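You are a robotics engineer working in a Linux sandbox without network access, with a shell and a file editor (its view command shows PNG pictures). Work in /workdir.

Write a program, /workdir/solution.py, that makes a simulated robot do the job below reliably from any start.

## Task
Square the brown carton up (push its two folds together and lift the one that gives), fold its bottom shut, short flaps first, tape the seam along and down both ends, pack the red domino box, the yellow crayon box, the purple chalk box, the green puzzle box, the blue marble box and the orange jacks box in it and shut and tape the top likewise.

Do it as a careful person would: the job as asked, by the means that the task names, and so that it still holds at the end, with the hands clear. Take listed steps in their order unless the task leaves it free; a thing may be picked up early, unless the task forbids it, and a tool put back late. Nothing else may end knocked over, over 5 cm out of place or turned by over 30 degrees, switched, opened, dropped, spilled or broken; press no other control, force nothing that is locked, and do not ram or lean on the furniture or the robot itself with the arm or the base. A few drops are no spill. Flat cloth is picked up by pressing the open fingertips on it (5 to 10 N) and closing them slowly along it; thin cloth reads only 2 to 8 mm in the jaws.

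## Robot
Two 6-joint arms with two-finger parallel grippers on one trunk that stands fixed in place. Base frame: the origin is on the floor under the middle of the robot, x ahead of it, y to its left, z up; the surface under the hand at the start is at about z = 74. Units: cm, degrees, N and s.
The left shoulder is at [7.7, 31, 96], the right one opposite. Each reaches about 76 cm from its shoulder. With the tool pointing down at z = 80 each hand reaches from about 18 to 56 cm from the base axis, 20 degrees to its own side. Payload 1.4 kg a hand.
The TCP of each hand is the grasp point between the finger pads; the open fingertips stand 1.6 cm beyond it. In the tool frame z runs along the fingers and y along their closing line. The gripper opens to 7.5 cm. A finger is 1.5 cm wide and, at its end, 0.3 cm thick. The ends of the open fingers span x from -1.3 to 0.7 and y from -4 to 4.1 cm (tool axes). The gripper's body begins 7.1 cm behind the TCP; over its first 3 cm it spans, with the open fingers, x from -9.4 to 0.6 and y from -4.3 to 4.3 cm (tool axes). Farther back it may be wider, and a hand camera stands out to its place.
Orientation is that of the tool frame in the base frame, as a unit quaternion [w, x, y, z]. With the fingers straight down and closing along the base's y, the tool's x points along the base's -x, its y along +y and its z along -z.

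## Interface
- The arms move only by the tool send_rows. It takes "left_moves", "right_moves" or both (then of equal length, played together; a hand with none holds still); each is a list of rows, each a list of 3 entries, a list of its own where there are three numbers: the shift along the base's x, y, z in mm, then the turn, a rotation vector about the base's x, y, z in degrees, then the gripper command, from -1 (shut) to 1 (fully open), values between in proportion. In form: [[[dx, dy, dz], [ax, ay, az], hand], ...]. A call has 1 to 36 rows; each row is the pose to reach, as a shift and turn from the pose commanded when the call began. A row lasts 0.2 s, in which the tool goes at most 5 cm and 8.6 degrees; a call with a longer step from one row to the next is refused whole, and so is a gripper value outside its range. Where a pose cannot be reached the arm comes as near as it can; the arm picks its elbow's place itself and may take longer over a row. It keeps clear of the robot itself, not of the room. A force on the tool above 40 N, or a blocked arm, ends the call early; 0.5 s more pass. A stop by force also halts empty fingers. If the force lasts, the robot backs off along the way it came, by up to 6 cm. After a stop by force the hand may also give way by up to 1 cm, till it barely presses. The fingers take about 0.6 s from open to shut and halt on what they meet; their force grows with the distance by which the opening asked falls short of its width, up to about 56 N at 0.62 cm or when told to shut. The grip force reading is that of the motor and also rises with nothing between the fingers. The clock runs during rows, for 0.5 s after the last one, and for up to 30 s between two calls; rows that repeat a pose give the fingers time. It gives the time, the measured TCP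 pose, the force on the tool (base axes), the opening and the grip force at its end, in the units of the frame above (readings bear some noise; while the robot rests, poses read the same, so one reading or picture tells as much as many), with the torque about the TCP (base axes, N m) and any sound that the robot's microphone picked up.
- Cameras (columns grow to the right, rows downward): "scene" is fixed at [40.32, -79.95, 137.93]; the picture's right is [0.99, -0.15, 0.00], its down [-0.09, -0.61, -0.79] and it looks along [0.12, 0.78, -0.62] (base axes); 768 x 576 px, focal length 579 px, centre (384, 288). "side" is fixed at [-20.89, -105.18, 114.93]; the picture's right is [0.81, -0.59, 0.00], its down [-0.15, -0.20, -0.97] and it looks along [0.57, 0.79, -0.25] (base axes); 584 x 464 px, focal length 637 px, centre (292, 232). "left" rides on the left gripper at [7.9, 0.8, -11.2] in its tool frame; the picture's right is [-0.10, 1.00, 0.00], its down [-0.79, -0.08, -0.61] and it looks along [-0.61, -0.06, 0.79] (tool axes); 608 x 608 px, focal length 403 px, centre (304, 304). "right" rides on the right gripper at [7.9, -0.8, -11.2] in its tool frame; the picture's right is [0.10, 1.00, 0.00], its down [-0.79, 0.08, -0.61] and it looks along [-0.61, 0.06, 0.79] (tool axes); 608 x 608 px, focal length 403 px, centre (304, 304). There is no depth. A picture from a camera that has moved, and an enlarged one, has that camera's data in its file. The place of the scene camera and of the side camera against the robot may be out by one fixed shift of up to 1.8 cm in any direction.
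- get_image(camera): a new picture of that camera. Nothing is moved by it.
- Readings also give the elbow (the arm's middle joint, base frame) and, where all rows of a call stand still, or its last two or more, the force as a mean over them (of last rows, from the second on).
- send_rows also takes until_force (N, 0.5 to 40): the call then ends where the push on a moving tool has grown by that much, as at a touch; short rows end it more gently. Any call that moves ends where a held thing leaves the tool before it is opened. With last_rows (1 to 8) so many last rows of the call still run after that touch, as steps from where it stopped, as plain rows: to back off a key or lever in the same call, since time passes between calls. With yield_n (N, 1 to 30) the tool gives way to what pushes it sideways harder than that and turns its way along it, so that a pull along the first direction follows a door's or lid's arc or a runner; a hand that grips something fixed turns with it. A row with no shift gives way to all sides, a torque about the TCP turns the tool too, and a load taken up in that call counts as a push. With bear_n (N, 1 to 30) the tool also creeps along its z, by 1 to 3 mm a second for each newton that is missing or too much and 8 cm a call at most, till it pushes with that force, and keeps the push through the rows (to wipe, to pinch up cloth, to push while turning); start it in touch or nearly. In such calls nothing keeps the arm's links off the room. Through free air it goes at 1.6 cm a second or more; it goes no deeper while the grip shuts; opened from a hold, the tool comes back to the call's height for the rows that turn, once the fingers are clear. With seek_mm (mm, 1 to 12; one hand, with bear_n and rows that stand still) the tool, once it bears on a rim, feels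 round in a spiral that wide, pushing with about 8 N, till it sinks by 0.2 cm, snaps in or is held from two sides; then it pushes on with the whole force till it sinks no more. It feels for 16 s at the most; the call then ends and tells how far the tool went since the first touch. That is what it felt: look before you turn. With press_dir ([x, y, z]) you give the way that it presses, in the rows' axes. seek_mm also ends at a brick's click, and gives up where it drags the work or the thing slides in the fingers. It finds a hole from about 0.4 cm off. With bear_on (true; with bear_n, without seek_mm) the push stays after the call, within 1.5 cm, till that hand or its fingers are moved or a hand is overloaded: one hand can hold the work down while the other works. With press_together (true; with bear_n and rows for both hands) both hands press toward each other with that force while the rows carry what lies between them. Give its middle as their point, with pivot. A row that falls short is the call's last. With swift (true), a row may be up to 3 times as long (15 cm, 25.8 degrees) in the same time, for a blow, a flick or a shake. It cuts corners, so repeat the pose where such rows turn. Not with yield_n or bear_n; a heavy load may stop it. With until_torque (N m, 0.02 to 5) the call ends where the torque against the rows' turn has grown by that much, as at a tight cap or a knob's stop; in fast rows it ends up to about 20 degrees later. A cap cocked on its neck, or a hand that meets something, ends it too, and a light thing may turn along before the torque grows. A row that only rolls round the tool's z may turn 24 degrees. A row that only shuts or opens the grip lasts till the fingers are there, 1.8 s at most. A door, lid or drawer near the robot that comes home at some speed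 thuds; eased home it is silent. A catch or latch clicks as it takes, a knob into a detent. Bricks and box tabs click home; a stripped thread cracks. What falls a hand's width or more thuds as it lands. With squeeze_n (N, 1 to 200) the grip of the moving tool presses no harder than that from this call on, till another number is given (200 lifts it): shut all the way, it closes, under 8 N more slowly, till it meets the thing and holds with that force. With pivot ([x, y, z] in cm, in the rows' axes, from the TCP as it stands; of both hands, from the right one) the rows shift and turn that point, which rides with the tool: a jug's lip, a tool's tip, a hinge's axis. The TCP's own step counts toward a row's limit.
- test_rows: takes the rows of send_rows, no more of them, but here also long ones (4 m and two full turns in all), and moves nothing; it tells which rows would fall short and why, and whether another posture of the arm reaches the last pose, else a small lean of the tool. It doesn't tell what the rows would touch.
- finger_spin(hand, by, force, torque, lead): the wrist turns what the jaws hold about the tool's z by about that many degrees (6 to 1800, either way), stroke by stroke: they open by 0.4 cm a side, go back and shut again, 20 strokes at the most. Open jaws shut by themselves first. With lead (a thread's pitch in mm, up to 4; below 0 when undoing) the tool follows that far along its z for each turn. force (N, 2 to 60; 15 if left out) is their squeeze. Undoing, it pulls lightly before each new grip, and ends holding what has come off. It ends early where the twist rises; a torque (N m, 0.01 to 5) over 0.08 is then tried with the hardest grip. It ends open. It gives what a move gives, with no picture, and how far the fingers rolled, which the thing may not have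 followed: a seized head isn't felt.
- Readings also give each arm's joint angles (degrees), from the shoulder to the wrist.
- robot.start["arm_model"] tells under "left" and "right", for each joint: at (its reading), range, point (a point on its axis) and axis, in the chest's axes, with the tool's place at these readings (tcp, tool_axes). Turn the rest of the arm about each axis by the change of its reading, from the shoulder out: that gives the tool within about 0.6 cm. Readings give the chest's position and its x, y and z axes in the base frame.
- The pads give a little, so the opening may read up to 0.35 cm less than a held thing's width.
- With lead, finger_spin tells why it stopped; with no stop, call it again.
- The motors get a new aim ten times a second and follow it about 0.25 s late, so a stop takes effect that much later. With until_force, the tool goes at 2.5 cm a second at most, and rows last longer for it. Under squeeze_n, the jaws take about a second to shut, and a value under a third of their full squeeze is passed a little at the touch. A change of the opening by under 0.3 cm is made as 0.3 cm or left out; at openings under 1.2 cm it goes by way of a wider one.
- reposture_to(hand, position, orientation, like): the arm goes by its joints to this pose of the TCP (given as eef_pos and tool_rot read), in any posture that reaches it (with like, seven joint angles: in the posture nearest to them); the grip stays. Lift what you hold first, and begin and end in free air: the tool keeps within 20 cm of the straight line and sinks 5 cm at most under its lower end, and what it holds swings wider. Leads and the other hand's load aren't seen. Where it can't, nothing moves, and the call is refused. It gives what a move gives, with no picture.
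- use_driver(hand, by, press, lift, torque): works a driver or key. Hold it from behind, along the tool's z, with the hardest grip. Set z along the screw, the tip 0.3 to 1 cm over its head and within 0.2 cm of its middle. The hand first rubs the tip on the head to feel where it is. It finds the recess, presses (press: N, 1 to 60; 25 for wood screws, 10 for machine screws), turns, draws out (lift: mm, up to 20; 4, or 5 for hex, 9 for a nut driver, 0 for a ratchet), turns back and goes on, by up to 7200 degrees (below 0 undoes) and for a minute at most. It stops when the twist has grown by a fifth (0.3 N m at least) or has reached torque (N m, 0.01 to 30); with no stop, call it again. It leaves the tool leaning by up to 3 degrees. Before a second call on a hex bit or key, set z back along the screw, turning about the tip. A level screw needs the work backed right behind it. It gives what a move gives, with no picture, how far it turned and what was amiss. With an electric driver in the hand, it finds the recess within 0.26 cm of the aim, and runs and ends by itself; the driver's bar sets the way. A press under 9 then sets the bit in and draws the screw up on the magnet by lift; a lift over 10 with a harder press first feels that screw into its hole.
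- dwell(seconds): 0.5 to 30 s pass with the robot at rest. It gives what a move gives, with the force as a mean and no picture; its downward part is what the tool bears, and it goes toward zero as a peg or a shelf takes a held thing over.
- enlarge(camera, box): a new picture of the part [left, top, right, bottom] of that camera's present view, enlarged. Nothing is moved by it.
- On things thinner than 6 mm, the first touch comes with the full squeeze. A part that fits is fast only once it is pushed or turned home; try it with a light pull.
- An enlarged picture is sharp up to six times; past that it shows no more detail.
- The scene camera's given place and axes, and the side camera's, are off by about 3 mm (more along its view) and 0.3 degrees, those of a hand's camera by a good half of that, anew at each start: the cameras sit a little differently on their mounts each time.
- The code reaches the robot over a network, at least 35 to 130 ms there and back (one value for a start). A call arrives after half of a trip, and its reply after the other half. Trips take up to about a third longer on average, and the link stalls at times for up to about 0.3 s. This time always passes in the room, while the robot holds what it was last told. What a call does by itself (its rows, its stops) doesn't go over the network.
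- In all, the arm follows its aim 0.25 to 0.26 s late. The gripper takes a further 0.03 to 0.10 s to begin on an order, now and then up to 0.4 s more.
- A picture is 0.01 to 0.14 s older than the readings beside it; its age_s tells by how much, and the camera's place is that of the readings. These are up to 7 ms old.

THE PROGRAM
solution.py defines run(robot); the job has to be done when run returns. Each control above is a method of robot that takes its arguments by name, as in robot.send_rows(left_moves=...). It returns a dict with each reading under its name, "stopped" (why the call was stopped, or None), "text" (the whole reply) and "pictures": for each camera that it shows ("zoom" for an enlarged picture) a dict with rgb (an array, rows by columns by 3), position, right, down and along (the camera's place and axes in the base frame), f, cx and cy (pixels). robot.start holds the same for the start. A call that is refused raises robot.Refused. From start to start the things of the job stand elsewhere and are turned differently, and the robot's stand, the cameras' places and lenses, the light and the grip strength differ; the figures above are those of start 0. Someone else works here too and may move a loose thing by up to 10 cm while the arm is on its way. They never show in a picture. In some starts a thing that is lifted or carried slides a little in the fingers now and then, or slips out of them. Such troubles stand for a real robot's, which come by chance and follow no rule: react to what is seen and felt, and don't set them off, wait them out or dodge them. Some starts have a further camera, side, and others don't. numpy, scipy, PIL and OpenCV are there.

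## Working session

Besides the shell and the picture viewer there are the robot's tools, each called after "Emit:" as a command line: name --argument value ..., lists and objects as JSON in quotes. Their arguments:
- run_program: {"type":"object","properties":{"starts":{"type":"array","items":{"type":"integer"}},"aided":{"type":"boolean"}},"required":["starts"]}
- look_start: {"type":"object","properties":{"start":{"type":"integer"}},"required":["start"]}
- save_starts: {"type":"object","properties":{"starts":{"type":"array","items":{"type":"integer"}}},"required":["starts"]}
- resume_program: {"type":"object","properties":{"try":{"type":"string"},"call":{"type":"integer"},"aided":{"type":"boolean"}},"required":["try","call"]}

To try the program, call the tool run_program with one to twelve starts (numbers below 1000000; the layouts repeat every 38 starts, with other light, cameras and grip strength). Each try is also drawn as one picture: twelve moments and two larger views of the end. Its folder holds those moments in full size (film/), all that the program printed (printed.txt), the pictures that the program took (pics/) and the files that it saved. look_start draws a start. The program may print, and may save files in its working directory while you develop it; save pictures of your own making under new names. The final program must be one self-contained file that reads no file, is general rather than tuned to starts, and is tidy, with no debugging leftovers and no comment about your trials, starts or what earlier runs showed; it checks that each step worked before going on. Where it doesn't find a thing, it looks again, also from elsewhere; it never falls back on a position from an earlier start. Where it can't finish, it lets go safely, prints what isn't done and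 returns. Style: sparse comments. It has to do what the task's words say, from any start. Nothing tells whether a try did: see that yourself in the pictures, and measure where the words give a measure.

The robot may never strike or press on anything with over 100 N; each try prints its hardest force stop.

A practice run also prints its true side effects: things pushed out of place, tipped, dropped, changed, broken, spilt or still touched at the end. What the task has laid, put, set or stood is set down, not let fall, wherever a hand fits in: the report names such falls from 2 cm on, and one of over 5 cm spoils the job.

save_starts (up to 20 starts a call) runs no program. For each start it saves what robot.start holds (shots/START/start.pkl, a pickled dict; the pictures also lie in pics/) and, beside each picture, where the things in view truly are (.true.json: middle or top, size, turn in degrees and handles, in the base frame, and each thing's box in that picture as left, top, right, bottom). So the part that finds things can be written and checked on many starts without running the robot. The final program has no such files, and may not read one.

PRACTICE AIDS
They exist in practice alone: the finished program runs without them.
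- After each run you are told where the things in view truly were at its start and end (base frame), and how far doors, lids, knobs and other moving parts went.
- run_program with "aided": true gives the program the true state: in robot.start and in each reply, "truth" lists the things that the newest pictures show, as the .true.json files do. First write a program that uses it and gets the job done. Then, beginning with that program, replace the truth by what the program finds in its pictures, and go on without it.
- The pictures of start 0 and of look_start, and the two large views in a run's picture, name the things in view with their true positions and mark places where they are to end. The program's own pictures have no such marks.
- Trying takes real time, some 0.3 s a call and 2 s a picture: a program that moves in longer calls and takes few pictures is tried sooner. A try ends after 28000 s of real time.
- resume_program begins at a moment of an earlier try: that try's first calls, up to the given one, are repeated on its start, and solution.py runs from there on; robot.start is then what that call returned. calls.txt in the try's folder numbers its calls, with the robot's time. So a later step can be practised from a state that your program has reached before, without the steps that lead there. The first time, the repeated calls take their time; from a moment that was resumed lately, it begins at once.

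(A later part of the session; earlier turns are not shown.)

View /workdir/pics/a.png

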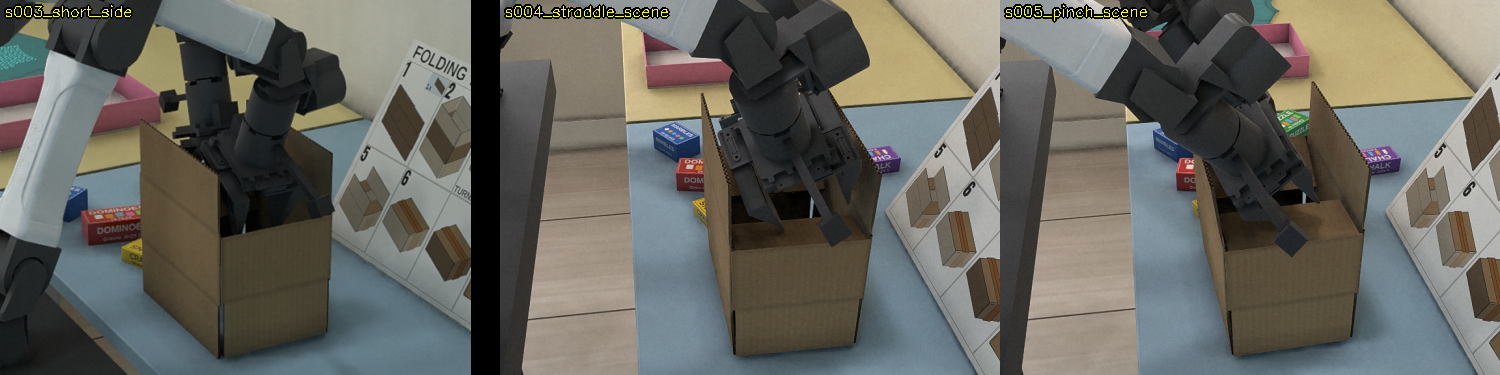

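```bash
cd /workdir; ls; wc -l src/* exp/* dev/*; cat src/a_kin.py
```

```text
__pycache__
dev
exp
l.sh
mk.sh
pics
runs
shots
solution.py
src
start0
v.sh
  165 src/a_kin.py
  158 src/b_bot.py
  147 exp/devlib.py
    9 exp/e1.py
   25 exp/e10.py
   23 exp/e11.py
   11 exp/e12.py
   21 exp/e13.py
   22 exp/e14.py
   30 exp/e15.py
   24 exp/e16.py
    6 exp/e17.py
   16 exp/e18.py
    4 exp/e19.py
   26 exp/e2.py
   14 exp/e20.py
   26 exp/e3.py
   18 exp/e4.py
   28 exp/e5.py
   13 exp/e6.py
   22 exp/e7.py
   25 exp/e8.py
   19 exp/e9.py
   91 exp/sq.py
   28 dev/L.py
   26 dev/dry.py
   16 dev/kin0.py
   32 dev/layouts.py
   13 dev/mont.py
   99 dev/old_bot.py
   24 dev/topview.py
 1181 total
import numpy as np
import cv2
from scipy import ndimage
from scipy.optimize import least_squares, minimize
from scipy.spatial.transform import Rotation

# ---------------------------------------------------------------- geometry

X, Y, Z = np.eye(3)
TABLE = 74.0
HANDS = ("left", "right")
DOWN = np.diag([-1.0, 1.0, -1.0])
Q_LOW = np.array([-148.0, -88, 2, -88, 2, -118])
Q_HIGH = np.array([173.0, 118, 175, 88, 178, 118])
UPPER, FORE, FORE_BEND, WRIST = 26.4, 25.224, 13.76, 7.4
TCP_FROM_WRIST = np.array([4.4, 0, 16.63])
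STIFFNESS = np.array([80.0, 80, 80, 10, 10, 10])  # N m/rad
STICTION = np.array([0.3, 1.2, 0.7, 0.9, 1.1, 1.0])  # degrees
FINGERTIP = np.array([0, 0, 1.6])


def vec(*a):
    return np.array(a, float)


def unit(v):
    return np.asarray(v, float) / (np.linalg.norm(v) + 1e-12)


def sind(a):
    return np.sin(np.radians(a))


def cosd(a):
    return np.cos(np.radians(a))


def atand(y, x):
    return np.degrees(np.arctan2(y, x))


def wrap(a, period=360.0):
    return (a + period / 2) % period - period / 2


def rot(axis, deg):
    return cv2.Rodrigues(unit(axis) * np.radians(deg))[0]


def from_rotvec(deg):
    return cv2.Rodrigues(np.radians(np.asarray(deg, float)))[0]


def to_rotvec(R):
    return np.degrees(Rotation.from_matrix(R).as_rotvec())


def pose(p=(0, 0, 0), R=np.eye(3)):
    T = np.eye(4)
    T[:3, :3], T[:3, 3] = R, p
    return T


def inv(T):
    return pose(-T[:3, :3].T @ T[:3, 3], T[:3, :3].T)


def apply(T, pts):
    return np.asarray(pts, float) @ T[:3, :3].T + T[:3, 3]


def shifted(T, d):
    return pose(T[:3, 3] + d, T[:3, :3])


def turned(T, R, about):
    return pose(about + R @ (T[:3, 3] - about), R @ T[:3, :3])


def blend(A, B, t):
    turn = to_rotvec(B[:3, :3] @ A[:3, :3].T)
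    return pose(A[:3, 3] + t * (B[:3, 3] - A[:3, 3]), from_rotvec(turn * t) @ A[:3, :3])


def gap(A, B):
    return np.linalg.norm(A[:3, 3] - B[:3, 3]), np.linalg.norm(to_rotvec(B[:3, :3] @ A[:3, :3].T))


def aim(z, x):
    """Tool axes with the fingers along z and the camera's side as near to x as can be."""
    z = unit(z)
    y = unit(np.cross(z, x))
    return np.column_stack([np.cross(y, z), y, z])


def side_of(hand):
    return 1.0 if hand == "left" else -1.0


def arm_base(hand):
    return vec(6, 30 * side_of(hand), 96)


def chain(hand, q):
    """Shoulder, elbow, wrist pitch joint, wrist centre and the tool's pose."""
    s = side_of(hand)
    yaw = rot(Z, -s * q[0])
    shoulder = arm_base(hand) + 2 * yaw[:, 0]
    elbow = shoulder + UPPER * yaw @ vec(sind(q[1]), 0, cosd(q[1]))
    a = q[1] + q[2] - FORE_BEND
    pitch = elbow + FORE * yaw @ vec(sind(a), 0, cosd(a))
    Rp = yaw @ rot(Y, q[1] + q[2] + q[3] - 180)
    wrist = pitch - WRIST * Rp[:, 2]
    R = Rp @ rot(X, s * (q[4] - 90)) @ rot(Z, s * q[5]) @ DOWN
    return shoulder, elbow, pitch, wrist, pose(wrist + R @ TCP_FROM_WRIST, R)


def fk(hand, q):
    return chain(hand, q)[4]


def ik(hand, T):
    """Joint angles, and their margin in degrees to the nearest limit (negative: out of reach)."""
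    s = side_of(hand)
    w = T[:3, 3] - T[:3, :3] @ TCP_FROM_WRIST - arm_base(hand)
    yaw = atand(w[1], w[0])
    M = rot(Z, -yaw) @ T[:3, :3] @ DOWN
    roll = -np.degrees(np.arcsin(np.clip(M[1, 2], -1, 1)))
    pitch, spin = atand(M[0, 2], M[2, 2]), atand(M[1, 0], M[1, 1])
    r, h = np.hypot(w[0], w[1]) - 2 + WRIST * sind(pitch), w[2] + WRIST * cosd(pitch)
    d = np.hypot(r, h)
    bend = np.degrees(np.arccos(np.clip((d * d - UPPER ** 2 - FORE ** 2) / (2 * UPPER * FORE), -1, 1)))
    q2 = atand(r, h) - atand(FORE * sind(bend), UPPER + FORE * cosd(bend))
    q3 = bend + FORE_BEND
    q = vec(-s * yaw, q2, q3, pitch + 180 - q2 - q3, 90 + s * roll, s * spin)
    stretch = 6 * (UPPER + FORE - 0.4 - d)
    return q, min((q - Q_LOW).min(), (Q_HIGH - q).min(), stretch)


def give(hand, q, force, point):
    """The degrees by which the joints give while they exert this force at a point of the tool."""
    s = side_of(hand)
    shoulder, elbow, pitch, wrist, T = chain(hand, q)
    across = rot(Z, -s * q[0])[:, 1]
    axes = [-s * Z, across, across, across, s * np.cross(across, unit(pitch - wrist)), -s * T[:3, 2]]
    places = [arm_base(hand), shoulder, elbow, pitch, wrist, wrist]
    torque = np.einsum("ij,ij->i", axes, np.cross(apply(T, point) - places, force)) / 100
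    return np.degrees(torque / STIFFNESS)


def eased(hand, T, point=FINGERTIP, margin=3.0):
    """The pose, pitched about a point of the tool by as little as its reach asks for."""
    p = apply(T, point)
    across = np.cross(Z, p - T[:3, :3] @ (TCP_FROM_WRIST + point) - arm_base(hand))
    best = None
    for deg in sorted(np.arange(-30, 61.0), key=abs):
        U = turned(T, rot(across, -deg), p)
        m = ik(hand, U)[1]
        if m >= margin:
            return U
        if best is None or m > best[0] + 0.2:
            best = m, U
    return best[1]
```

```bash
cd /workdir; cat src/b_bot.py; cat exp/devlib.py
```

```text
# ---------------------------------------------------------------- motion


class Failure(Exception):
    pass


class Arm:
    """What one arm is meant to do, and the command that makes its soft joints do it."""

    def __init__(self, name, start, width):
        self.name, self.goal, self.sent = name, start, start
        self.grip = min(1.0, 2 * width / 7.4 - 1)
        self.push, self.tip = np.zeros(3), FINGERTIP
        self.weight, self.centre = 0.0, np.zeros(3)
        self.way, self.turning, self.trim = np.zeros(6), ik(name, start)[0], np.zeros(6)

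    def command(self, T, push):
        q = ik(self.name, T)[0]
        moved = np.abs(q - self.turning) > 0.15
        self.way = np.where(moved, np.sign(q - self.turning), self.way)
        self.turning = np.where(moved, q, self.turning)
        lead = give(self.name, q, push, self.tip) + give(self.name, q, Z * self.weight, self.centre)
        q = np.clip(q + lead + self.trim + self.way * STICTION, Q_LOW - 1, Q_HIGH + 1)
        q[2] = max(q[2], FORE_BEND + 6)
        return fk(self.name, q)


class Bot:
    """Moves the hands through poses given in the base frame."""

    def __init__(self, robot):
        self.robot = robot
        self.last = robot.start
        self.arm = {h: Arm(h, self.read(h), self.width(h)) for h in HANDS}

    def read(self, hand):
        w, x, y, z = self.last[hand + "_tool_rot"]
        return pose(self.last[hand + "_eef_pos"], Rotation.from_quat([x, y, z, w]).as_matrix())

    def goal(self, hand):
        return self.arm[hand].goal

    def joints(self, hand):
        return ik(hand, self.read(hand))[0]

    def force(self, hand):
        return np.array(self.last[hand + "_contact_force"], float)

    def width(self, hand):
        return float(self.last[hand + "_gripper_width"])

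    def send(self, rows, **options):
        """Sends poses as they are, splitting long steps. Returns the reason if they were cut short."""
        rows = {h: [self.arm[h].sent] + r for h, r in rows.items()}
        fine = {h: [] for h in rows}
        for i in range(1, len(next(iter(rows.values())))):
            steps = np.array([gap(r[i - 1], r[i]) for r in rows.values()]) / (4.9, 8.4)
            n = max(1, int(np.ceil(steps.max())))
            for h, r in rows.items():
                fine[h] += [blend(r[i - 1], r[i], (k + 1) / n) for k in range(n)]
        for first in range(0, len(next(iter(fine.values()))), 36):
            moves = {}
            for h, r in fine.items():
                arm = self.arm[h]
                moves[h + "_moves"] = [[(10 * (T[:3, 3] - arm.sent[:3, 3])).tolist(),
                                        to_rotvec(T[:3, :3] @ arm.sent[:3, :3].T).tolist(), float(arm.grip)]
                                       for T in r[first:first + 36]]
                arm.sent = r[first:first + 36][-1]
            self.last = self.robot.send_rows(**moves, **options)
            why = self.last["stopped"] or "; ".join(str(v) for k, v in self.last.items() if "out of reach" in k)
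            if why:
                for h in fine:
                    self.arm[h].sent = self.arm[h].goal = self.read(h)
                return why
        return None

    def play(self, poses, push=None, **options):
        """One row for each pose; a hand's push changes evenly to the new one on the way."""
        poses = {**{h: [self.goal(h)] for h in push or {}}, **poses}
        count, rows = max(len(p) for p in poses.values()), {}
        for h, path in poses.items():
            arm = self.arm[h]
            old, new = arm.push, np.asarray((push or {}).get(h, arm.push), float)
            rows[h] = [arm.command(path[min(i, len(path) - 1)], old + (new - old) * (i + 1) / count)
                       for i in range(count)]
            arm.goal, arm.push = path[-1], new
        return self.send(rows, **options)

    def move(self, step=2.5, turn=6.0, rows=1, **ways):
        """Straight lines through each hand's waypoints; the hands pass their waypoints together."""
        options = {k: ways.pop(k) for k in list(ways) if k not in HANDS}
        ways = {h: [self.goal(h)] + (w if isinstance(w, list) else [w]) for h, w in ways.items()}
        poses = {h: [] for h in ways}
        for i in range(1, max(len(w) for w in ways.values())):
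            ends = {h: (w[min(i - 1, len(w) - 1)], w[min(i, len(w) - 1)]) for h, w in ways.items()}
            n = max(max(gap(*e)[0] / step, gap(*e)[1] / turn) for e in ends.values())
            n = max(rows, int(np.ceil(n - 1e-6)))
            for h, e in ends.items():
                poses[h] += [eased(h, blend(*e, (k + 1) / n), self.arm[h].tip) for k in range(n)]
        return self.play(poses, **options)

    def press(self, rows=4, **forces):
        return self.play({h: [self.goal(h)] * rows for h in forces}, forces)

    def swing(self, step=3.5, turn=7.0, **goals):
        """Moves by the joints, through each hand's waypoints."""
        poses = {}
        for hand, goal in goals.items():
            way = [eased(hand, T, self.arm[hand].tip) for T in (goal if isinstance(goal, list) else [goal])]
            qs = [ik(hand, T)[0] for T in [self.goal(hand)] + way]
            poses[hand], self.arm[hand].trim = [], np.zeros(6)
            for a, b in zip(qs, qs[1:]):
                probe = [fk(hand, a + (b - a) * t) for t in np.linspace(0, 1, 9)]
                n = 8 * max(max(gap(A, B)[0] / step, gap(A, B)[1] / turn) for A, B in zip(probe, probe[1:]))
                n = max(1, int(np.ceil(n)))
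                poses[hand] += [fk(hand, a + (b - a) * (k + 1) / n) for k in range(n)]
        return self.play(poses)

    def settle(self, *hands, within=0.25, tries=3):
        """In free air: trims the commands until the tips are where they are meant to be."""
        for _ in range(tries):
            off = [h for h in hands if np.linalg.norm(self.miss(h)) > within]
            if not off:
                break
            for h in off:
                arm = self.arm[h]
                error = ik(h, arm.goal)[0] - self.joints(h)
                error[np.abs(error) < 0.2 * STICTION + 0.05] = 0
                reverse = error * arm.way < 0
                arm.trim = arm.trim + np.where(reverse, 0.3, 0.9) * error
                arm.way = np.where(error != 0, np.sign(error), arm.way)
            self.play({h: [self.goal(h)] * 2 for h in off})

    def miss(self, hand):
        tip = self.arm[hand].tip
        return apply(self.read(hand), tip) - apply(self.goal(hand), tip)

    def jaws(self, rows=4, squeeze=None, **widths):
        """Sets the openings, in cm."""
        for h, w in widths.items():
            self.arm[h].grip = np.clip(2 * w / 7.5 - 1, -1, 1)
        options = {} if squeeze is None else {"squeeze_n": squeeze}
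        return self.send({h: [self.arm[h].sent] * rows for h in widths}, **options)

    def picture(self, camera, box=None):
        if box is None:
            return self.robot.get_image(camera=camera)["pictures"][camera]
        return self.robot.enlarge(camera=camera, box=[int(round(b)) for b in box])["pictures"]["zoom"]


def project(pic, pts):
    d = np.asarray(pts, float) - pic["position"]
    depth = np.maximum(d @ pic["along"], 1e-3)
    return np.stack([pic["cx"] + pic["f"] * (d @ pic["right"]) / depth,
                     pic["cy"] + pic["f"] * (d @ pic["down"]) / depth], -1)



# ---- development helpers
import json, pickle, time, os
np.set_printoptions(precision=2, suppress=True, linewidth=200)
_LOG = open('log.txt', 'a')
def log(*a):
    print(*a, file=_LOG, flush=True)
def truth(r):
    return {t['name']: t for t in r.get('truth', [])}
def cstate(T):
    c = T.get('brown carton')
    s = f"{c['centre']} yaw {c['yaw']} tilt {c['tilt']}" if c else '-'
    for k, t in T.items():
        if k.startswith('brown carton') and 'now' in t:
            s += ' ' + ''.join(w[0] for w in k.split()[2:]) + '=' + str(t['now'])
    return s
def stat(b, tag='', hands=HANDS):
    for h in hands:
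        A, B = b.goal(h), b.read(h)
        log(f"[{b.last['clock']}] {tag} {h[0]} cmd{A[:3,3]} err{B[:3,3]-A[:3,3]} rot{to_rotvec(B[:3,:3]@A[:3,:3].T)} F{b.force(h)} M{np.array(b.last[h+'_wrist_torque'])} w{b.width(h)} q{b.joints(h).round(0)}")
    extra = {k: v for k, v in b.last.items() if k not in ('text','truth','pictures','clock','chest position','chest axes','arm_model') and not k.startswith(('left_','right_')) and 'joints allow' not in k and v}
    if extra: log('   ', extra)
def snap(b, tag, centre=None, r=22, cams=('scene',)):
    for cam in cams:
        if centre is None or cam in HANDS:
            rep = b.robot.get_image(camera=cam); p = rep['pictures'][cam]
        else:
            if cam not in _CAM: _CAM[cam] = b.picture(cam)
            c = _CAM[cam]; uv = project(c, centre); H, W = c['rgb'].shape[:2]
            s = c['f'] * r / ((np.asarray(centre) - c['position']) @ c['along'])
            box = [max(0, uv[0]-s*4/3), max(0, uv[1]-s), min(W, uv[0]+s*4/3), min(H, uv[1]+s)]
            rep = b.robot.enlarge(camera=cam, box=[int(v) for v in box]); p = rep['pictures']['zoom']
        _N[0] += 1
        name = f's{_N[0]:03d}_{tag}_{cam}'
        cv2.imwrite(name + '.png', p['rgb'][..., ::-1])
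        pickle.dump(dict(pic={k: v for k, v in p.items() if k != 'rgb'}, truth=rep.get('truth'), last={k: v for k, v in b.last.items() if k not in ('pictures','truth')}), open(name + '.pkl', 'wb'))
        if 'truth' in rep and cam == cams[-1]: log('  TRUE', tag, cstate(truth(rep)))
    return truth(rep)
_CAM = {}; _N = [0]
def tipat(p, R, ahead=1.6):
    return pose(np.asarray(p,float) - R[:,2]*ahead, R)
class Counter:
    def __init__(self, robot, n=0):
        self._r, self.n, self.start, self.Refused = robot, n, robot.start, robot.Refused
    def __getattr__(self, name):
        f = getattr(self._r, name)
        def g(**k):
            self.n += 1
            return f(**k)
        return g
def begin(robot, ck=None):
    if ck is None:
        return Bot(Counter(robot)), {}
    d = pickle.load(open('/workdir/runs/' + ck + '.ck', 'rb'))
    rob = Counter(robot, d['n']); rob.start = d['last']
    b = Bot(rob); _N[0] = d['N']
    for h in HANDS: b.arm[h].__dict__.update(d['arms'][h])
    return b, d['state']
def checkpoint(b, name, **state):
    pickle.dump(dict(n=b.robot.n, last=b.last, N=_N[0], state=state, arms={h: a.__dict__ for h, a in b.arm.items()}), open(name + '.ck', 'wb'))
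    log('CHECKPOINT', name, 'call', b.robot.n)
def peek(b, tag=''):
    T = truth(b.robot.get_image(camera='side')); log('  TRUE', tag, cstate(T)); return T
def brief(b, tag, hands=HANDS):
    log(f"[{b.last['clock']}] {tag} " + ' | '.join(f"{h[0]} {b.read(h)[:3,3].round(1)} e{(b.read(h)[:3,3]-b.goal(h)[:3,3]).round(1)} r{to_rotvec(b.read(h)[:3,:3]@b.goal(h)[:3,:3].T).round(0)} F{b.force(h).round(0)}" for h in hands), b.last['stopped'] or '')
def flaps(T):
    return {''.join(w[0] for w in k.split()[2:]): t['now'] for k, t in T.items() if k.startswith('brown carton') and 'now' in t}
_play = Bot.play
def _checked(self, poses, push=None, **o):
    for h, path in poses.items():
        ms = [ik(h, T) for T in path]; i = int(np.argmin([m[1] for m in ms]))
        if ms[i][1] < 0: log('  !! REACH', h, i, len(path), path[i][:3,3], ms[i][0].round(0), round(ms[i][1],1))
    why = _play(self, poses, push, **o)
    if why: log('  !! STOP', why[:150])
    return why
Bot.play = _checked
def gun(b, cam='right'):
    r=b.robot.get_image(camera=cam); g=truth(r).get('red tape gun')
    log('  GUN',g and (g['centre'],g['yaw'],g['tilt'],g['handles'],g['foot_top_z']), [k for k in truth(r) if 'tape' in k and k!='red tape gun']); return g

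def cshort(T):
    f=flaps(T); c=T.get('brown carton')
    w=f.get('lw',f.get('rw',180-f['bw'] if 'bw' in f else None))
    return (f"{c['centre']} yaw {c['yaw']} tilt {c['tilt']}" if c else '-')+f' wall {w} '+' '.join(f'{k}={v}' for k,v in sorted(f.items()) if k.endswith('f') and abs(v)>1)
cstate=cshort
def flat_frame(T):
    ref={'left wall':(-3.5,0),'back wall':(15,0),'right wall':(18.5,0),'front bottom flap':(0,-8.4),'front top flap':(0,8.4),'back bottom flap':(15,-8.4),'back top flap':(15,8.4),'left bottom flap':(-3.5,-8),'left top flap':(-3.5,8),'right bottom flap':(18.5,-8),'right top flap':(18.5,8)}
    A=np.array([v for k,v in ref.items() if 'brown carton '+k in T]); B=np.array([T['brown carton '+k]['centre'][:2] for k in ref if 'brown carton '+k in T])
    a,b=A-A.mean(0),B-B.mean(0); yaw=atand((a[:,0]*b[:,1]-a[:,1]*b[:,0]).sum(),(a*b).sum()); R=rot(Z,yaw)
    return pose((*(B.mean(0)-R[:2,:2]@A.mean(0)),74),R)
def alltruth(b):
    T={}
    for cam in ('side','scene'): T.update(truth(b.robot.get_image(camera=cam)))
    return T
def wall_angle(T):
    f=flaps(T); return f.get('lw',f.get('rw',180-f['bw'] if 'bw' in f else None))
def tube_frame(T):
    """root frame (u, top-ward, front->back), origin at the front wall's outer face"""
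    th=wall_angle(T); c,s=cosd(th),sind(th); ref={}
    for e,sg in (('bottom',-1),('top',1)):
        ref[f'front {e} flap']=(0,sg*4.55,.17); ref[f'back {e} flap']=(15*c,sg*4.55,.17+15*s)
        ref[f'left {e} flap']=(-11+7.5*c,sg*4.2,.17+7.5*s); ref[f'right {e} flap']=(11+7.5*c,sg*4.2,.17+7.5*s)
    A=[v for k,v in ref.items() if 'brown carton '+k in T]; B=[T['brown carton '+k]['pivot'] for k in ref if 'brown carton '+k in T]
    for k,v in {'left wall':(-11+7.5*c,0,.17+7.5*s),'right wall':(11+7.5*c,0,.17+7.5*s),'back wall':(15*c,0,.17+15*s),'':(0,0,.17)}.items():
        n=('brown carton '+k).strip()
        if n in T: A.append(v); B.append(T[n]['centre'])
    A,B=np.array(A,float),np.array(B,float)
    R=Rotation.align_vectors(B-B.mean(0),A-A.mean(0))[0].as_matrix()
    return pose(B.mean(0)-R@A.mean(0),R),th
class Abort(Exception): pass
DRY=False; _BOT=[None]; _TRUTH={}
HULL=np.array([(x,y,z) for x in (-9.4,.6) for y in (-4.3,4.3) for z in (-7.1,-10.1)]+[(7.9+x,y,-11.2+z) for x,z in ((2.2,0),(0,2.2),(0,-2.2)) for y in (-2,2)]+[(-4.4+3.5*cosd(a),3.5*sind(a),-19) for a in range(0,360,45)])
def _checked(self, poses, push=None, **o):
    for h, path in poses.items():
        ms = [ik(h, T) for T in path]; i = int(np.argmin([m[1] for m in ms]))
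        if ms[i][1] < -1:
            log('  !! REACH', h, i, len(path), path[i][:3,3], ms[i][0].round(0), round(ms[i][1],1))
            if not DRY: raise Abort('reach')
        low=min(apply(T,HULL)[:,2].min() for T in path)
        if low<74.5: log('  !! LOW',h,round(low,1),path[-1][:3,3])
    why = _play(self, poses, push, **o)
    if why and not o.get('until_force'): log('  !! STOP', why[:150]); raise Abort('stop')
    return why
Bot.play = _checked
_begin=begin
def begin(robot,ck=None):
    b,st=_begin(robot,ck); _BOT[0]=b
    if DRY and ck: robot.T=st.get('_truth',robot.T)
    return b,st
_checkpoint=checkpoint
def checkpoint(b,name,**state):
    T=list(alltruth(b).values()); _checkpoint(b,name,_truth=T,**state)
def run(robot):
    try: main(robot)
    except Exception as e:
        import traceback; log('ABORT',repr(e)[:200],[(f.name,f.lineno) for f in traceback.extract_tb(e.__traceback__)][1:])
        if not DRY: snap(_BOT[0],'abort',(45,-12,85),r=28,cams=('side',))
_eased=eased; _EASE=[0]
def eased(h,T,point=FINGERTIP,margin=3.0):
    U=_eased(h,T,point,margin); _EASE[0]=max(_EASE[0],gap(T,U)[1]); return U
_checked0=_checked
def _checked(self,poses,push=None,**o):
    if _EASE[0]>(12 if DRY else 25):
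        import traceback; log('  !! eased',round(_EASE[0]),[(f.name,f.lineno) for f in traceback.extract_stack()][-3])
    _EASE[0]=0
    return _checked0(self,poses,push,**o)
Bot.play=_checked
```

```bash
cd /workdir; cat exp/sq.py; cat exp/e19.py; cat exp/e17.py; cat mk.sh l.sh v.sh; cat dev/dry.py
```

```text
def square(b,C):
    u,v=C[:3,0],C[:3,1]
    P=lambda a,z: apply(C,(a,0,z))
    lean=lambda d: aim(-Z*cosd(d)+u*sind(d), -v)
    L=lambda a,z,ln=36: tipat(P(a,z),lean(ln)); R=lambda a,z: tipat(P(a,z),lean(28))
    b.jaws(left=0,right=0)
    b.swing(left=L(-12.5,6),right=R(28.5,6))
    b.move(left=L(-12.5,1.2),right=R(28.5,1.2),step=1.5); b.settle(*HANDS)
    b.move(left=L(-12.5,0),right=R(28.5,0),push={'left':-3*Z,'right':-3*Z},rows=3)
    z0=b.miss('right')[2]; zl=b.miss('left')[2]
    b.move(right=R(28.5,z0+.3),push={'right':0*Z},rows=2); b.settle('right',within=.15)
    b.move(left=L(-11,zl),right=R(26,z0+.3),push={'left':-3*Z+4*u,'right':-4*u},rows=4)
    b.press(left=-3*Z+9*u,right=-9*u)
    dl,dr=b.miss('left')@u,b.miss('right')@u; log('  du',round(dl,1),round(dr,1),round(zl,1),round(z0,1))
    b.move(right=R(26+dr,z0+2.8),left=L(-11+dl,zl),step=.7)
    b.press(left=-3*Z+27*u,right=-27*u,rows=10); out=[wall_angle(peek(b))]
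    def A(th,ln=28): return eased('right',tipat(P(dr+11+15*cosd(th),z0+15*sind(th))+lean(ln)[:,2]*np.interp(th,[2,30],[.3,1.5])+u*np.interp(th,[2,30],[0,.5]),lean(ln)))
    for th,ff in ((20,22),(30,14),(45,8),(60,4),(75,2),(88,2)):
        b.move(right=A(th),push={'left':-3*Z+ff*u,'right':-ff*u},step=1.0); out.append(wall_angle(peek(b)))
    b.move(right=A(97,45),left=L(-11+dl,zl,42),push={'right':-2*u-2*Z},step=1); brief(b,'97'); out.append(wall_angle(peek(b)))
    b.press(right=-1.5*u-9*Z); brief(b,'down'); out.append(wall_angle(peek(b)))
    b.move(left=[L(-13,1,42),L(-18,5,42),L(-27,10,42)],push={'left':0*Z}); out.append(wall_angle(peek(b)))
    for th,ln,f in ((110,40,8),(122,30,6),(138,20,6)):
        b.move(right=A(th,ln),push={'right':-u-f*Z},step=1.0); out.append(wall_angle(peek(b)))
    brief(b,'over'); b.robot.dwell(seconds=6)
    b.move(right=[A(t,25) for t in (125,110,95)],push={'right':-2*Z},step=1.5)
    b.move(right=[shifted(A(80,25),2*u+Z),shifted(A(80,25),5*u+5*Z)],push={'right':0*Z})
    T=alltruth(b); log('SQ',out,wall_angle(T),tube_frame(T)[0][:3,3]-C[:3,3])

def pinch_pose(h,c,u,out=0,ln=45,yaw=15):
    s=side_of(h); v=np.cross(Z,u)
    R=aim(-Z*cosd(ln)+s*u*sind(ln), -v*cosd(yaw)+s*u*sind(yaw)*cosd(ln)+Z*sind(yaw)*sind(ln))
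    return eased(h,pose(c-s*u*(11.2+out)-R@vec(.7,0,1.6),R))
def tubelog(b,tag):
    T=alltruth(b); C,th=tube_frame(T); u=C[:3,0]; brief(b,tag)
    log('   mid',apply(C,(7.5*cosd(th),0,.17+7.5*sind(th))),'u',u,'topdir',round(atand(C[2,1],C[:3,1]@np.cross(Z,u))),th); return C,th
def tumble(b,c,u,c2,u2,up,F=4):
    both=lambda *a,**k: {h:pinch_pose(h,*a,**k) for h in HANDS}
    b.swing(**both(c+Z*5,u,out=4))
    b.move(**both(c,u,out=1.5)); b.settle(*HANDS)
    b.move(**both(c,u),push={'left':F*u,'right':-F*u},rows=5)
    out=(b.miss('right')-b.miss('left'))@u/2
    b.move(**both(c,u,out=out),rows=2); tubelog(b,f'squeeze {out:.1f}')
    for t in (.4,.7,1):
        b.move(**both(c+Z*t*(up-c[2]),u,out=out),step=.8); tubelog(b,'lift')
    snap(b,'lift',c+Z*5,r=25,cams=('side',))
    b.move(**both(vec(*c2[:2],up),u2,out=out),push={'left':F*u2,'right':-F*u2},step=1); tubelog(b,'carry')
    b.move(**both(c2,u2,out=out),step=.6); tubelog(b,'down')
    b.move(**both(c2,u2,out=2),push={'left':0*u,'right':0*u},rows=6); b.move(**both(c2+Z*3,u2,out=6)); tubelog(b,'free')
    snap(b,'free',c2,r=25,cams=('side',))

def box_frame(b):
    """origin: centre of the upper hinge plane; x along the seam to the robot's right, y away, z up"""
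    T=alltruth(b); C,th=tube_frame(T); mid=apply(C,(7.5*cosd(th),0,.17+7.5*sind(th)))
    if DRY: return pose((44,-13,90.6),rot(Z,-90))
    u=unit(C[:3,0]*(1,1,0)); u=u*np.sign(-u[1])
    return pose(mid+Z*4.55,np.column_stack([u,np.cross(Z,u),Z]))

def finger(p,R,opening=0.0,which=0):
    """tool pose with one fingertip (which=+1/-1 along tool y) at p"""
    return pose(np.asarray(p,float)-R@vec(0,which*opening/2,1.6),R)
def fold_short(b,B,top=120):
    u,v=B[:3,0],B[:3,1]
    def F(h,a,r=5.8,off=.5):
        s=side_of(h); d=s*u*sind(a)+Z*cosd(a); n=-s*u*cosd(a)+Z*sind(a); ln=np.interp(a,[0,45,90,135],[56,40,32,22])
        return tipat(apply(B,(-s*11,0,-.35))+d*r+n*off,aim(-Z*cosd(ln)+s*u*sind(ln),-s*u)),-n
    b.jaws(left=5,right=5)
    b.swing(**{h:F(h,0,off=3.5)[0] for h in HANDS}); b.settle(*HANDS); f=2.0
    b.move(**{h:F(h,0)[0] for h in HANDS})
    for a in list(range(12,top,16))+[top]:
        b.move(**{h:F(h,a)[0] for h in HANDS},push={h:f*F(h,a)[1] for h in HANDS},step=1)
        lag=[-b.miss(h)@F(h,a)[1] for h in HANDS]; log(a,round(f,1),np.round(lag,1),cshort(alltruth(b)))
        f=np.clip(f+1.5*np.mean(lag)+.3,1,8)
    snap(b,'short',B[:3,3],r=22,cams=('side',))
    b.move(**{h:[F(h,a)[0] for a in (90,60)] for h in HANDS},push={h:0*Z for h in HANDS},step=1.5)
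    b.move(**{h:F(h,30,r=9,off=2)[0] for h in HANDS}); log('out',cshort(alltruth(b)))
def fold_long(b,B):
    u,v=B[:3,0],B[:3,1]
    def S(h,y,z,w=7.5,x=6.2,p=22,ln=27):
        s=side_of(h); R=rot(u,p)@aim(-Z*cosd(ln)+s*u*sind(ln),-s*u)
        return finger(apply(B,(-s*x,y,z)),R,w,-np.sign(R[:,1]@v))
    b.jaws(left=7.5,right=7.5)
    b.move(**{h:S(h,2.6,6.5,p=8) for h in HANDS}); b.settle(*HANDS)
    b.move(**{h:S(h,2.6,2.5,p=12) for h in HANDS},step=1.2); log('in',cshort(alltruth(b)))
    b.move(**{h:S(h,2.2,-.7) for h in HANDS},push={h:-3*Z for h in HANDS},step=1.2); log('down',cshort(alltruth(b))); brief(b,'down')
    snap(b,'straddle',B[:3,3],r=22,cams=('scene',))
    for w in (6.5,5.5,4.5,3.5):
        for h in HANDS: b.arm[h].grip=2*w/7.5-1
        b.move(**{h:S(h,2.2,-.7,w,p=22+(7.5-w)*4) for h in HANDS},rows=3); log(w,cshort(alltruth(b)))
    snap(b,'pinch',B[:3,3],r=22,cams=('scene',)); brief(b,'pinch')
    b.move(**{h:S(h,2.2,5,3.5,p=30) for h in HANDS},push={h:0*Z for h in HANDS},step=1.2); b.move(**{h:S(h,2.2,9,3.5,x=9,p=30) for h in HANDS}); log('off',cshort(alltruth(b)))
def main(robot):
    b,_=begin(robot,'027_start8/stand')
    B=box_frame(b); fold_short(b,B); checkpoint(b,'short'); B=box_frame(b)
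    fold_long(b,B); checkpoint(b,'long')
def main(robot):
    b,_=begin(robot); square(b,flat_frame(truth(robot.start))); checkpoint(b,'square')
    C,th=tube_frame(alltruth(b))
    if DRY: th=90
    c=apply(C,(7.5*cosd(th),-3.6,7.5*sind(th))); u=unit(C[:3,0]*(1,1,0))
    tumble(b,c,u,vec(44,-13,74+15.3),-Y,74+19.5); checkpoint(b,'stand')
#!/bin/bash
# usage: mk.sh exp/file.py  -> solution.py = src/*.py + devlib + file
cd /workdir; cat src/*.py exp/devlib.py "$@" > solution.py; python3 -m py_compile solution.py && echo built
#!/bin/bash
cd /workdir; d=$(ls -d runs/* | tail -1); for f in ${d%%_*}_*/log.txt; do echo $f; grep -v "${1:-^$}" $f | cut -c1-175; done
#!/bin/bash
# usage: v.sh cols width [glob] [rundir]
cd /workdir; rm -f pics/a.png; d=${4:-$(ls -d runs/* | tail -1)}; python3 dev/mont.py pics/a.png $1 $2 $(ls $d/s${3:-*}.png) 2>/dev/null
"""Dry run: the mock robot follows its commands exactly; truth stays as stored. usage: dry.py [start]"""
import sys, os, pickle, runpy, numpy as np, glob, json
from scipy.spatial.transform import Rotation as Ro
os.makedirs('/tmp/dry',exist_ok=True); os.chdir('/tmp/dry'); open('log.txt','w').close()
G=runpy.run_path('/workdir/solution.py'); G=G['run'].__globals__
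s=int(sys.argv[1]) if len(sys.argv)>1 else 0
class Mock:
    class Refused(Exception): pass
    def __init__(self):
        self.start=pickle.load(open(f'/workdir/shots/{s}/start.pkl','rb')); T={}
        for f in glob.glob(f'/workdir/shots/{s}/pics/*.true.json'):
            d=json.load(open(f)); d=d if isinstance(d,list) else d.get('things',d)
            for t in d: T.setdefault(t['name'],t)
        self.start['truth']=self.T=list(T.values()); self.pics=self.start['pictures']; self.dry=True
    def rep(self):
        b=G['_BOT'][0]; r=dict(b.last); r['stopped']=None; r['truth']=self.T
        for h in G['HANDS']:
            T=b.goal(h); x,y,z,w=Ro.from_matrix(T[:3,:3]).as_quat(); r[h+'_eef_pos']=list(T[:3,3]); r[h+'_tool_rot']=[w,x,y,z]
        return r
    def send_rows(self,**k): return self.rep()
    def dwell(self,**k): return self.rep()
    def get_image(self,camera): return {**self.rep(),'pictures':{camera:self.pics.get(camera,self.pics['scene'])}}
    def enlarge(self,camera,box): return {**self.rep(),'pictures':{'zoom':self.pics['scene']}}
G['DRY']=True
G['run'](Mock())
print(''.join(l[:200] for l in open('log.txt') if '!!' in l or 'ABORT' in l or l.startswith('#')) or 'dry ok')
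```

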